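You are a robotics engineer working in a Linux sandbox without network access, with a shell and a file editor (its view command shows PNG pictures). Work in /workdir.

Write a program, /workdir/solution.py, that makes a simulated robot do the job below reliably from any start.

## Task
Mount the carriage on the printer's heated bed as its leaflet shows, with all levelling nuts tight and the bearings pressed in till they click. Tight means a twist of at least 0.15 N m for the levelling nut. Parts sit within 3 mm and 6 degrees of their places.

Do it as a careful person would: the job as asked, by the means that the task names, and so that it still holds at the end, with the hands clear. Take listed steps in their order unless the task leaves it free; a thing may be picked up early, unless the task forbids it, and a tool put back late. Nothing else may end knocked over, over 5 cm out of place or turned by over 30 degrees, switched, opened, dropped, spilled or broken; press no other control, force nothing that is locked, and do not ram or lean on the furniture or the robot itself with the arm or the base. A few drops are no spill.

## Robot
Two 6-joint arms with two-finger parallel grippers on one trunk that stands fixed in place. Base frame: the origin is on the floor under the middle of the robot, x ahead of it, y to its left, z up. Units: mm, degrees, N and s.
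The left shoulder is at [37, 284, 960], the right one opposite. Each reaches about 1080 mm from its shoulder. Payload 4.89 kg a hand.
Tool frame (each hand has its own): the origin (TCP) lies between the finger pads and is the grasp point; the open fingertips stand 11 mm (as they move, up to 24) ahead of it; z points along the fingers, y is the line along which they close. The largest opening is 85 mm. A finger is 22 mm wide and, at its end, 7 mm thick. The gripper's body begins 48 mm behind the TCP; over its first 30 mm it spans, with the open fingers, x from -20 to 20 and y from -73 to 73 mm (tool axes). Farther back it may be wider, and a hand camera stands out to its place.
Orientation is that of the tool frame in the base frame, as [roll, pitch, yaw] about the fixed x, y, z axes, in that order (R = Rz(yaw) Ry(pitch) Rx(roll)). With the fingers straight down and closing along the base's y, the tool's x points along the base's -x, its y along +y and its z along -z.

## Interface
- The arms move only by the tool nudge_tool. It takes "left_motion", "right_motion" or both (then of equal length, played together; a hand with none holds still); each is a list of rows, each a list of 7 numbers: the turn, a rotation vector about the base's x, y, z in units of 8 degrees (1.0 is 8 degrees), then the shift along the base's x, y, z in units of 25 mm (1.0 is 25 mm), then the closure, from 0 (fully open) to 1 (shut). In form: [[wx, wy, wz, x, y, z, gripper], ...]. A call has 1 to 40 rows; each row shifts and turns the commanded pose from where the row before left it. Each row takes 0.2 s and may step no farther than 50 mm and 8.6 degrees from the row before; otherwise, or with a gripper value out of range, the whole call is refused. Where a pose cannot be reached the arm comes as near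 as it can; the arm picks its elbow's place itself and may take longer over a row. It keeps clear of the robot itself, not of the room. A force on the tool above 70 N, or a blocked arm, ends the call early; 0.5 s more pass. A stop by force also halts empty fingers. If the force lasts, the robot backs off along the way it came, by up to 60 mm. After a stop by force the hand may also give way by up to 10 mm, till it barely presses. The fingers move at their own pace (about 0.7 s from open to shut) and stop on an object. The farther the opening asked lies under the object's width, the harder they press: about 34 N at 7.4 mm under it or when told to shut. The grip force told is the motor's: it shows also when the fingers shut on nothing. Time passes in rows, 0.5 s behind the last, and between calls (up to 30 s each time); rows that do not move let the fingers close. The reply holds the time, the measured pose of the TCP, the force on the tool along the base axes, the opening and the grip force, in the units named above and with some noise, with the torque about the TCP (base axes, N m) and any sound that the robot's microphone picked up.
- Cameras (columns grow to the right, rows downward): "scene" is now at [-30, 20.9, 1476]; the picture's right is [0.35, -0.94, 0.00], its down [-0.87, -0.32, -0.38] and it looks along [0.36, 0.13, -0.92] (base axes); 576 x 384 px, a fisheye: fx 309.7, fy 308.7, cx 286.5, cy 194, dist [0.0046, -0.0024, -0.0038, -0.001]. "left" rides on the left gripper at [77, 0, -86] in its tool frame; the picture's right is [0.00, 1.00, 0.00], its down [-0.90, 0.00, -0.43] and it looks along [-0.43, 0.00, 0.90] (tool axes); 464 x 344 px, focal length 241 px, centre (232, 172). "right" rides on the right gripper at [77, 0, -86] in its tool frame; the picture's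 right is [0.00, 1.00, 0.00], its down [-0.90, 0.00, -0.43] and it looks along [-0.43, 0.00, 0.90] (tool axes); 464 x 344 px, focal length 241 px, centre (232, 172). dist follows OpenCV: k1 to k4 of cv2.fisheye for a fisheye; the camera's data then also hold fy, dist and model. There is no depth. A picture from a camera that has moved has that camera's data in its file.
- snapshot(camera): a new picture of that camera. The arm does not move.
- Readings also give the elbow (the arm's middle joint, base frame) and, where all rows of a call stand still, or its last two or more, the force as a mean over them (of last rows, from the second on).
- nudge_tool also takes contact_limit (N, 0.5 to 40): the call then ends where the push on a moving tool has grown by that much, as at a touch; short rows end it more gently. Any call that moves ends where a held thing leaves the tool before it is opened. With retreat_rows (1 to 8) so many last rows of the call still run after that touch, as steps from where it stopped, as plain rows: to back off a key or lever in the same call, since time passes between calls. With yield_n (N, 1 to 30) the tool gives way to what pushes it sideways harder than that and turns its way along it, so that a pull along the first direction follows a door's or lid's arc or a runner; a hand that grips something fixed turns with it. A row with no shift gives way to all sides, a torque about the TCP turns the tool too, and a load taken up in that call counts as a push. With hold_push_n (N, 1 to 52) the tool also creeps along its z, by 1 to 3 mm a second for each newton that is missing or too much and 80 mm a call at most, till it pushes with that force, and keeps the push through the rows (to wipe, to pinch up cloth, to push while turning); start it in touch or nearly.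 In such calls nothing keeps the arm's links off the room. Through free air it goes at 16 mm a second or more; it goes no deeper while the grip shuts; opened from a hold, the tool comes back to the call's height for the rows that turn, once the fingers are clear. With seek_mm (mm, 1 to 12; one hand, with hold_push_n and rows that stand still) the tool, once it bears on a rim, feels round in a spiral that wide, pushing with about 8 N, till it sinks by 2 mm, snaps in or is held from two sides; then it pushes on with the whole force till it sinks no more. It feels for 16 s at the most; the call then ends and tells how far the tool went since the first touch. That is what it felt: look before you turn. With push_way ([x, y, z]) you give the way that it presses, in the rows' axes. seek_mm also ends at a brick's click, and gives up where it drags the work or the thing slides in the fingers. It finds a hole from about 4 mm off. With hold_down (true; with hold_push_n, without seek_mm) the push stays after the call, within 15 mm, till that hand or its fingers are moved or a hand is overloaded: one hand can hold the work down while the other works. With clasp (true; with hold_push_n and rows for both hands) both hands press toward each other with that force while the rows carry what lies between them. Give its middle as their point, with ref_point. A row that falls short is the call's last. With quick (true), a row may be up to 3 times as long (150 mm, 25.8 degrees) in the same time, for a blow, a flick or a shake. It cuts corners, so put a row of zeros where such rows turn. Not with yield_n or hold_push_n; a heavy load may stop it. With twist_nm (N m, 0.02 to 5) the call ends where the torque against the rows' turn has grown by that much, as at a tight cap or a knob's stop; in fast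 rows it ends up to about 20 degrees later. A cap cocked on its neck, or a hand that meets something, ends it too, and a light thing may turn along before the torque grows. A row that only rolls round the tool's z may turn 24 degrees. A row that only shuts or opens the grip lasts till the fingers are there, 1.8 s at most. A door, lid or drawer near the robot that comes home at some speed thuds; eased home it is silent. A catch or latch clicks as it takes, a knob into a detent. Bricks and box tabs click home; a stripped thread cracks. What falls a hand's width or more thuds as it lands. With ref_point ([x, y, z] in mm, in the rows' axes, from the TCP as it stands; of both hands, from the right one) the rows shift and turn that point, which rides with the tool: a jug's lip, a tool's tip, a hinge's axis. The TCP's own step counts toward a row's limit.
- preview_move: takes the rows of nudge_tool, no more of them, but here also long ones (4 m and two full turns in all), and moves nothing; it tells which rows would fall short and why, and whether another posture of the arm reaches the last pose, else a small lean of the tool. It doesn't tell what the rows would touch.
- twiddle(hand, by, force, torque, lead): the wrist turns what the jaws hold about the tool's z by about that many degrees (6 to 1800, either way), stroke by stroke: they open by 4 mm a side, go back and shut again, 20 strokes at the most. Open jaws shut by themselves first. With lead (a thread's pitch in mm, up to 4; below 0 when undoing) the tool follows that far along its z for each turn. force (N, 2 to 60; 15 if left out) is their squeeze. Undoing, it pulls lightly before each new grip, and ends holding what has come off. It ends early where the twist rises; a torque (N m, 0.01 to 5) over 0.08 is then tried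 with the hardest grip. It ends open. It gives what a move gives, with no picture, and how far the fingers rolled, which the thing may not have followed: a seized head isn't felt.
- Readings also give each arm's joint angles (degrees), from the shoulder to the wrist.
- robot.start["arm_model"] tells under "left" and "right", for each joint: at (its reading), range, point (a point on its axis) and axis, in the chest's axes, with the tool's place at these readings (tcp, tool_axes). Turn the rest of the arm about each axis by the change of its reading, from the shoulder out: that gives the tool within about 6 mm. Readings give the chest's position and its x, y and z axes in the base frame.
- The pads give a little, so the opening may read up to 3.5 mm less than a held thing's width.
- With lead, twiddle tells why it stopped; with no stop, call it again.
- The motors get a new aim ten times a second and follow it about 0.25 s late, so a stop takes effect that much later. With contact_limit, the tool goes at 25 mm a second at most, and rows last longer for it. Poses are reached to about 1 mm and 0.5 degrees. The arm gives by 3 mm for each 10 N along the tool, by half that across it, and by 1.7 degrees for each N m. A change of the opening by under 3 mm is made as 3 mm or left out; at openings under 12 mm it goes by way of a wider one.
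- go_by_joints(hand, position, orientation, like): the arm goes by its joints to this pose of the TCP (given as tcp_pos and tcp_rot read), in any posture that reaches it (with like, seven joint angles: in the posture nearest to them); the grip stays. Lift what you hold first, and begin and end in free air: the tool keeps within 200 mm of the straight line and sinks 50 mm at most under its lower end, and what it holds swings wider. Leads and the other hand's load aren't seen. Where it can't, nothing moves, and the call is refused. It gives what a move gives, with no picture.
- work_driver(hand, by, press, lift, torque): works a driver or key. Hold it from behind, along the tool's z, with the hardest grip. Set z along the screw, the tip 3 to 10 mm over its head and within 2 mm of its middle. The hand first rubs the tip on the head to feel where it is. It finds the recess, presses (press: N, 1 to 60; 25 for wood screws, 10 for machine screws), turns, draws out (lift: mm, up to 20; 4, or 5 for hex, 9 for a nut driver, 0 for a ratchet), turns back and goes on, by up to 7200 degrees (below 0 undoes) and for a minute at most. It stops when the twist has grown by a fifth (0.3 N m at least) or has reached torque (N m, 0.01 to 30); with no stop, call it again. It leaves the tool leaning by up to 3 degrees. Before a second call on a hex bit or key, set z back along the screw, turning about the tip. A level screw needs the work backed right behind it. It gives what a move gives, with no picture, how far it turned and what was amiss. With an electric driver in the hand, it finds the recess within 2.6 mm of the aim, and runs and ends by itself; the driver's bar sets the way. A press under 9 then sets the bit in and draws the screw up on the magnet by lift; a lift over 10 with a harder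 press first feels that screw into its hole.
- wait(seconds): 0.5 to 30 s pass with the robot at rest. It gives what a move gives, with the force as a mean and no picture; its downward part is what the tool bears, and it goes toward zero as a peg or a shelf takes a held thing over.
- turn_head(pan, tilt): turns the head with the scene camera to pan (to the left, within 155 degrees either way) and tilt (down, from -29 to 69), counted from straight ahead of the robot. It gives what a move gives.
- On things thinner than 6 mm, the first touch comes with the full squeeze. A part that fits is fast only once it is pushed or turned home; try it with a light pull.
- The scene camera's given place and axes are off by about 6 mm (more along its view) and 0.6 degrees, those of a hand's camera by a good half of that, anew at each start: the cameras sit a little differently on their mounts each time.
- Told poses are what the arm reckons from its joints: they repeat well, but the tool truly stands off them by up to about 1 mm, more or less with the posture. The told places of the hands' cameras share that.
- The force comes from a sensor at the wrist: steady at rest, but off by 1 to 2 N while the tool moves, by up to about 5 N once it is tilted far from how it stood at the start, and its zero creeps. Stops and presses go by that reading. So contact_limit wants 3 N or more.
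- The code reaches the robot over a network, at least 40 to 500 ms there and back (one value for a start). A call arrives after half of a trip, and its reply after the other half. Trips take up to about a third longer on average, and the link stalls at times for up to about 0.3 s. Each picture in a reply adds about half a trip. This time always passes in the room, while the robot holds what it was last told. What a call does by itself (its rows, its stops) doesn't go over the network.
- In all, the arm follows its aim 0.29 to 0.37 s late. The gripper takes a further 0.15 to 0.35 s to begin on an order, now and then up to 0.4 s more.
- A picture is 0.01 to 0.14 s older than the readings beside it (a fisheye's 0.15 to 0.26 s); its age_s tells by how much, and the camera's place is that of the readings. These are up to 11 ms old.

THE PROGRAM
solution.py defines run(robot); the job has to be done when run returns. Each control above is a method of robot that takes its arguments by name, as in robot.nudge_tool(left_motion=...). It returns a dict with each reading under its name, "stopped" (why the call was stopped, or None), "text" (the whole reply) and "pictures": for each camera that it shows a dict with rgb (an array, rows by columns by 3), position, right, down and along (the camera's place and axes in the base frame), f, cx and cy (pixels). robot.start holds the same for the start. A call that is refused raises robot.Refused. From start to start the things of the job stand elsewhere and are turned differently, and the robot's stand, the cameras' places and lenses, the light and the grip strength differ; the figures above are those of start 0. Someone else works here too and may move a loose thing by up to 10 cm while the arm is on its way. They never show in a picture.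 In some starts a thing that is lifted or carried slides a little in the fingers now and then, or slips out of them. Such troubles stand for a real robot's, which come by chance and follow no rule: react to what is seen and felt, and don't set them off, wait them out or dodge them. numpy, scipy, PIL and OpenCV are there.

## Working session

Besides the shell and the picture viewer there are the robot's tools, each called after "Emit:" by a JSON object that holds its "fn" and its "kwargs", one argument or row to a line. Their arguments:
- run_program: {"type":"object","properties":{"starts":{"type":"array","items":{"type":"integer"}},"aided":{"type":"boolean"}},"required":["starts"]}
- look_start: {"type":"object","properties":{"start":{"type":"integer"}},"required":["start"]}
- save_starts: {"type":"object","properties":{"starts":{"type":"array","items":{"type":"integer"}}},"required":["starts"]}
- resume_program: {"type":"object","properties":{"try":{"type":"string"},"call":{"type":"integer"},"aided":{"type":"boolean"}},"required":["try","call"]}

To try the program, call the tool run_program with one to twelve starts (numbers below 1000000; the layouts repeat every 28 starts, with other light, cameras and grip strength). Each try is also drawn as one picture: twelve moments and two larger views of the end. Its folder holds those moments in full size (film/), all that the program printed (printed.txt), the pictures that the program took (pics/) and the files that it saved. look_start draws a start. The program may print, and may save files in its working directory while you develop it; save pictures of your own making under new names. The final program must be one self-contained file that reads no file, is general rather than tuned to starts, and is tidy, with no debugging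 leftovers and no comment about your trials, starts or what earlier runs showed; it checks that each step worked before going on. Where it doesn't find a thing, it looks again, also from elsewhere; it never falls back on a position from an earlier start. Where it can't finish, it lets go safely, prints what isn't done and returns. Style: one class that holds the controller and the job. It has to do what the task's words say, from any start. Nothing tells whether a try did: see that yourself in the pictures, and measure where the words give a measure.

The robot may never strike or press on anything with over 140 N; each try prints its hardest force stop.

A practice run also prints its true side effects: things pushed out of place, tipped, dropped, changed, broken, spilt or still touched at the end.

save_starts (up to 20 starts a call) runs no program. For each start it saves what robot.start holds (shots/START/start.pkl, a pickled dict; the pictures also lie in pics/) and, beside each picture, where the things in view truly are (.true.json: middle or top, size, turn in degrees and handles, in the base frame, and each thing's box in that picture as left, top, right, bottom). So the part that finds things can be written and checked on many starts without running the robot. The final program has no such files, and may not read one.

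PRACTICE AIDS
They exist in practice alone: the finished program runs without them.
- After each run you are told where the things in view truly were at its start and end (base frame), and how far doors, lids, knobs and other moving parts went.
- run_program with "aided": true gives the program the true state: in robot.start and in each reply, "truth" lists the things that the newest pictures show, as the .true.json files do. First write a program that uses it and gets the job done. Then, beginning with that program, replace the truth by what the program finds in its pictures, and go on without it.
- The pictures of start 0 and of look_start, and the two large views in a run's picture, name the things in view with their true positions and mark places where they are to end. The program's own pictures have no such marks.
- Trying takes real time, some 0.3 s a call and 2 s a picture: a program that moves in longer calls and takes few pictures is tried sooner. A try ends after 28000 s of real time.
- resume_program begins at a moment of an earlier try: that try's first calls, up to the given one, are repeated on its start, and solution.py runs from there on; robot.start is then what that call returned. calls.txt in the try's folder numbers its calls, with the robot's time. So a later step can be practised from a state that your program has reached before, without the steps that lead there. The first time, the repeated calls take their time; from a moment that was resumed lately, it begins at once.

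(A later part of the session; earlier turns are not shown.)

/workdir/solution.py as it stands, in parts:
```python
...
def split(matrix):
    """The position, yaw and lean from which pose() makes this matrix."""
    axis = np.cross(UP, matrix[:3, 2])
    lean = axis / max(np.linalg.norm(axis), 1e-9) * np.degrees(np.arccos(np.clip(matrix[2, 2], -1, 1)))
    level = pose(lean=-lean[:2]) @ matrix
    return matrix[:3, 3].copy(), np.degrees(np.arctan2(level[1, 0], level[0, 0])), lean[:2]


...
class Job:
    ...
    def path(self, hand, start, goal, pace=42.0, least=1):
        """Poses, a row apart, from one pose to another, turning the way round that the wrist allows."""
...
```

View /workdir/v.png

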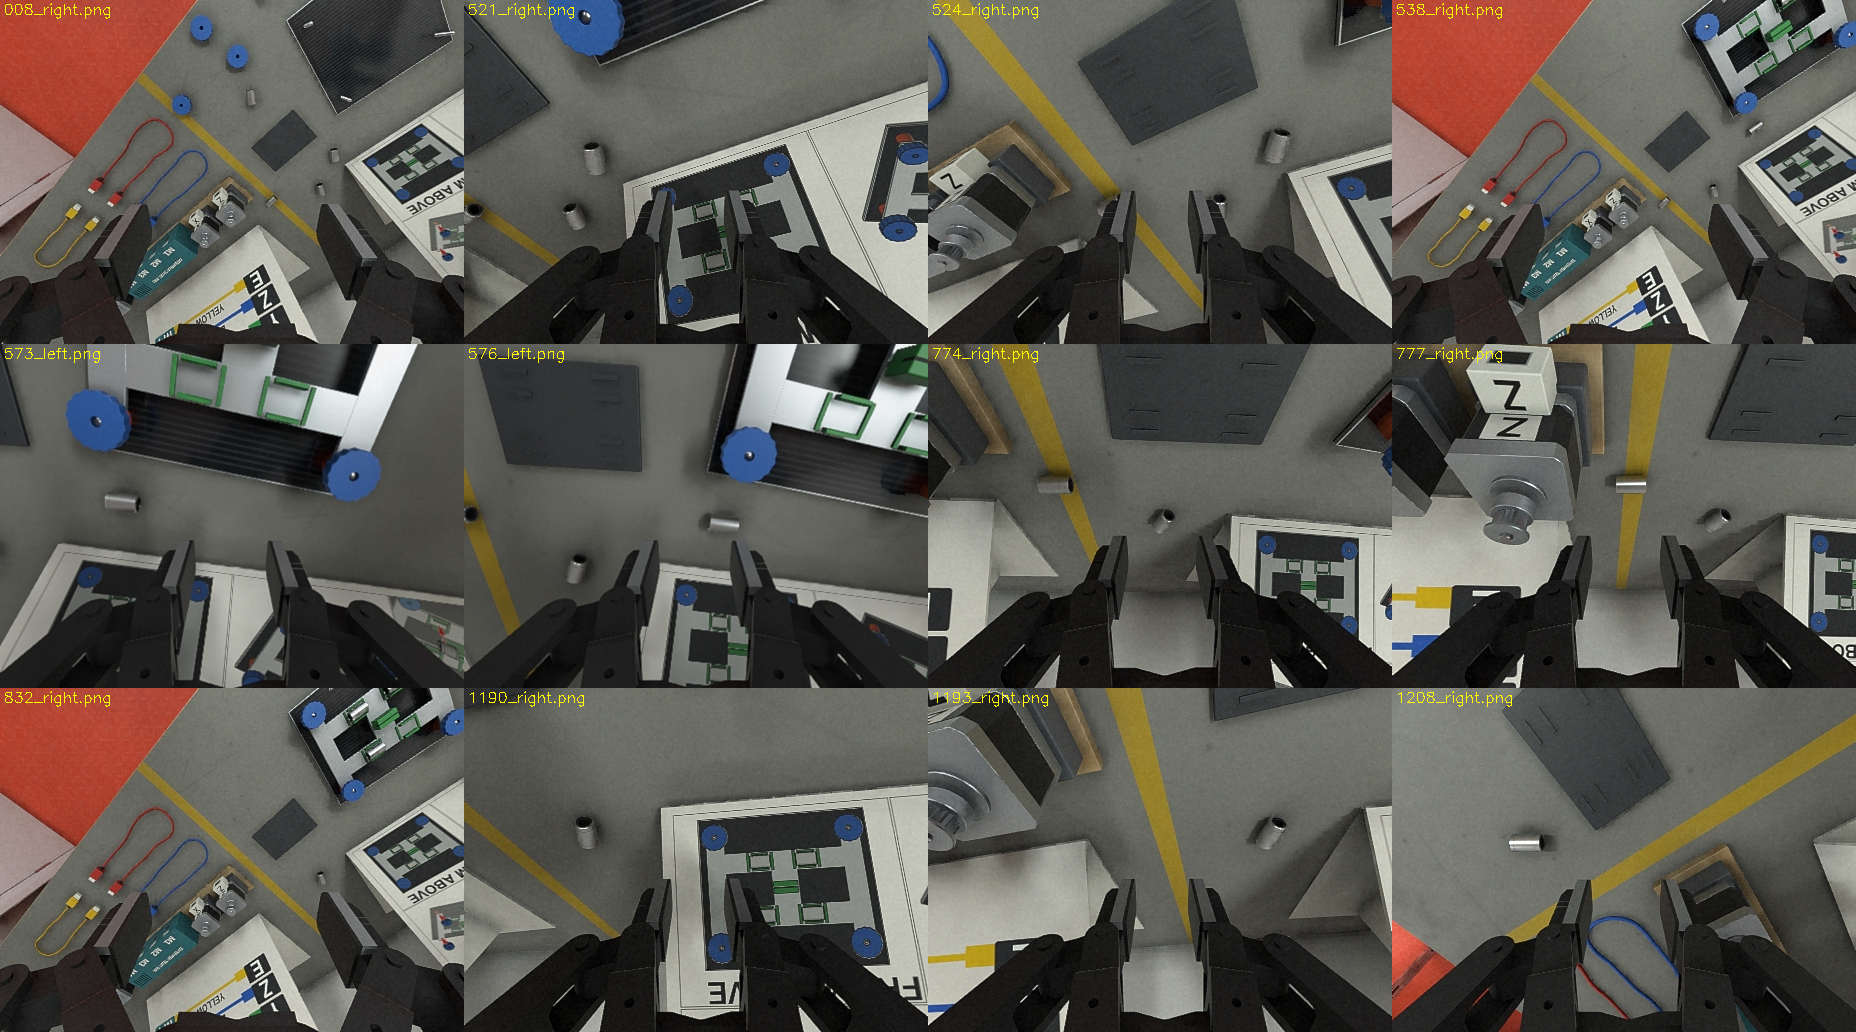

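```bash
cd /workdir && grep -n -i -E "truth|pickle|open\(|debug|todo|aided|trial|import " solution.py; grep -c "^class " solution.py; grep -n "print(" solution.py; cat runs/035_*/printed.txt | sed 's/stopped in row.*held thing left the tool.*/held thing left the tool/' | sort | uniq -c; python3 - <<'E'
import glob,os,cv2,numpy as np
from PIL import Image
ims=[]
for s in (197,204):
    fs=sorted(glob.glob(f'runs/035_start{s}/pics/*.png'),key=lambda f:int(os.path.basename(f).split('_')[0]))[3:]
    n=[int(os.path.basename(f).split('_')[0]) for f in fs]; h=['L' if 'left' in f else 'R' for f in fs]
    sv=[k for k in range(6,len(fs)-6) if ''.join(h[k:k+6])=='LRLRLR' and n[k+5]-n[k]<18]
    print(s,[n[k] for k in sv])
    for k in sv:
        for f in (fs[k-1],fs[k+3],fs[k+7]):
            im=np.array(Image.open(f).convert('RGB')); cv2.putText(im,f'{s} '+os.path.basename(f),(3,14),0,.5,(255,255,0)); ims.append(im)
H,W=ims[0].shape[:2]; out=np.zeros((H*((len(ims)+2)//3),W*3,3),np.uint8)
for k,i in enumerate(ims): out[k//3*H:k//3*H+H,k%3*W:k%3*W+W]=i
Image.fromarray(out).save('v.png')
E
```

```text
2:from itertools import product
3:from types import SimpleNamespace
5:import cv2
6:import numpy as np
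7:from scipy.spatial.transform import Rotation
1
700:    def footprint(thing, half, margin=0.0):
731:        ground = (self.footprint(self.bed, BED_HALF, 14) | region).astype(np.uint8)
740:                low |= self.footprint(part.pose, PLATE_HALF, 20) & ~self.bench
751:        levels = self.footprint(self.bed, BED_HALF) * BED_THICKNESS
765:                things = np.maximum(things, self.footprint(part.pose, PLATE_HALF) * 30)
902:        plates = np.any([self.footprint(part.pose, PLATE_HALF) for part in self.parts], 0)
1210:                self.put_aside([hand], keep_free=self.footprint(shifted(self.bed, shifts[best]), BED_HALF, 5))
1457:                print(f"While setting the part down: {trouble}")
1477:                print(f"Looking again: {trouble}")
1482:            print(f"The hands could not be taken away: {trouble}")
1483:        print("Not done: " + ", ".join(self.undone()) if self.undone() else "The carriage is mounted.")
      2 Looking again: held thing left the tool
      1 Looking again: the carriage is not where it was
      1 Looking again: the fingers did not close on the bearing
      2 Looking again: the fingers did not close on the nut
      1 Looking again: the fingers did not close on the spacer
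      2 Looking again: the spacer slid in the fingers
     13 Looking again: there is no bearing where one was seen
     12 The carriage is mounted.
197 [232, 447]
204 [399, 633]
```

View /workdir/v.png

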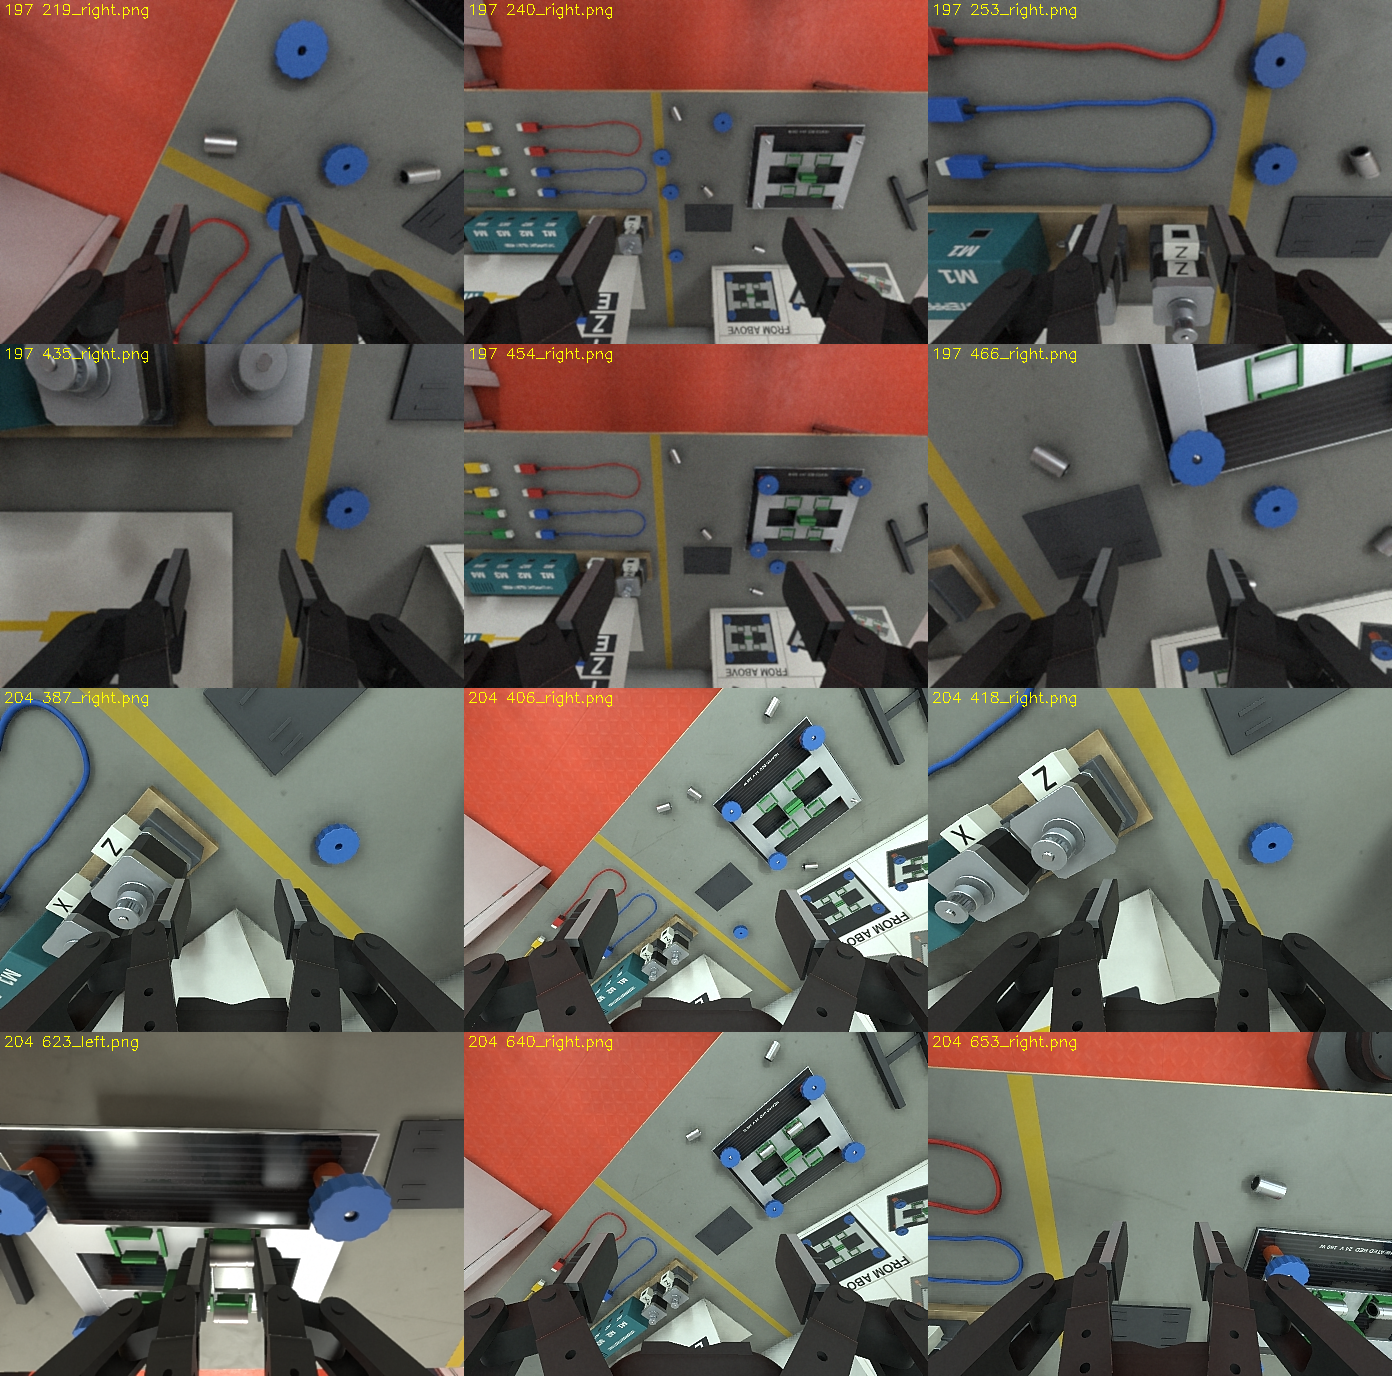

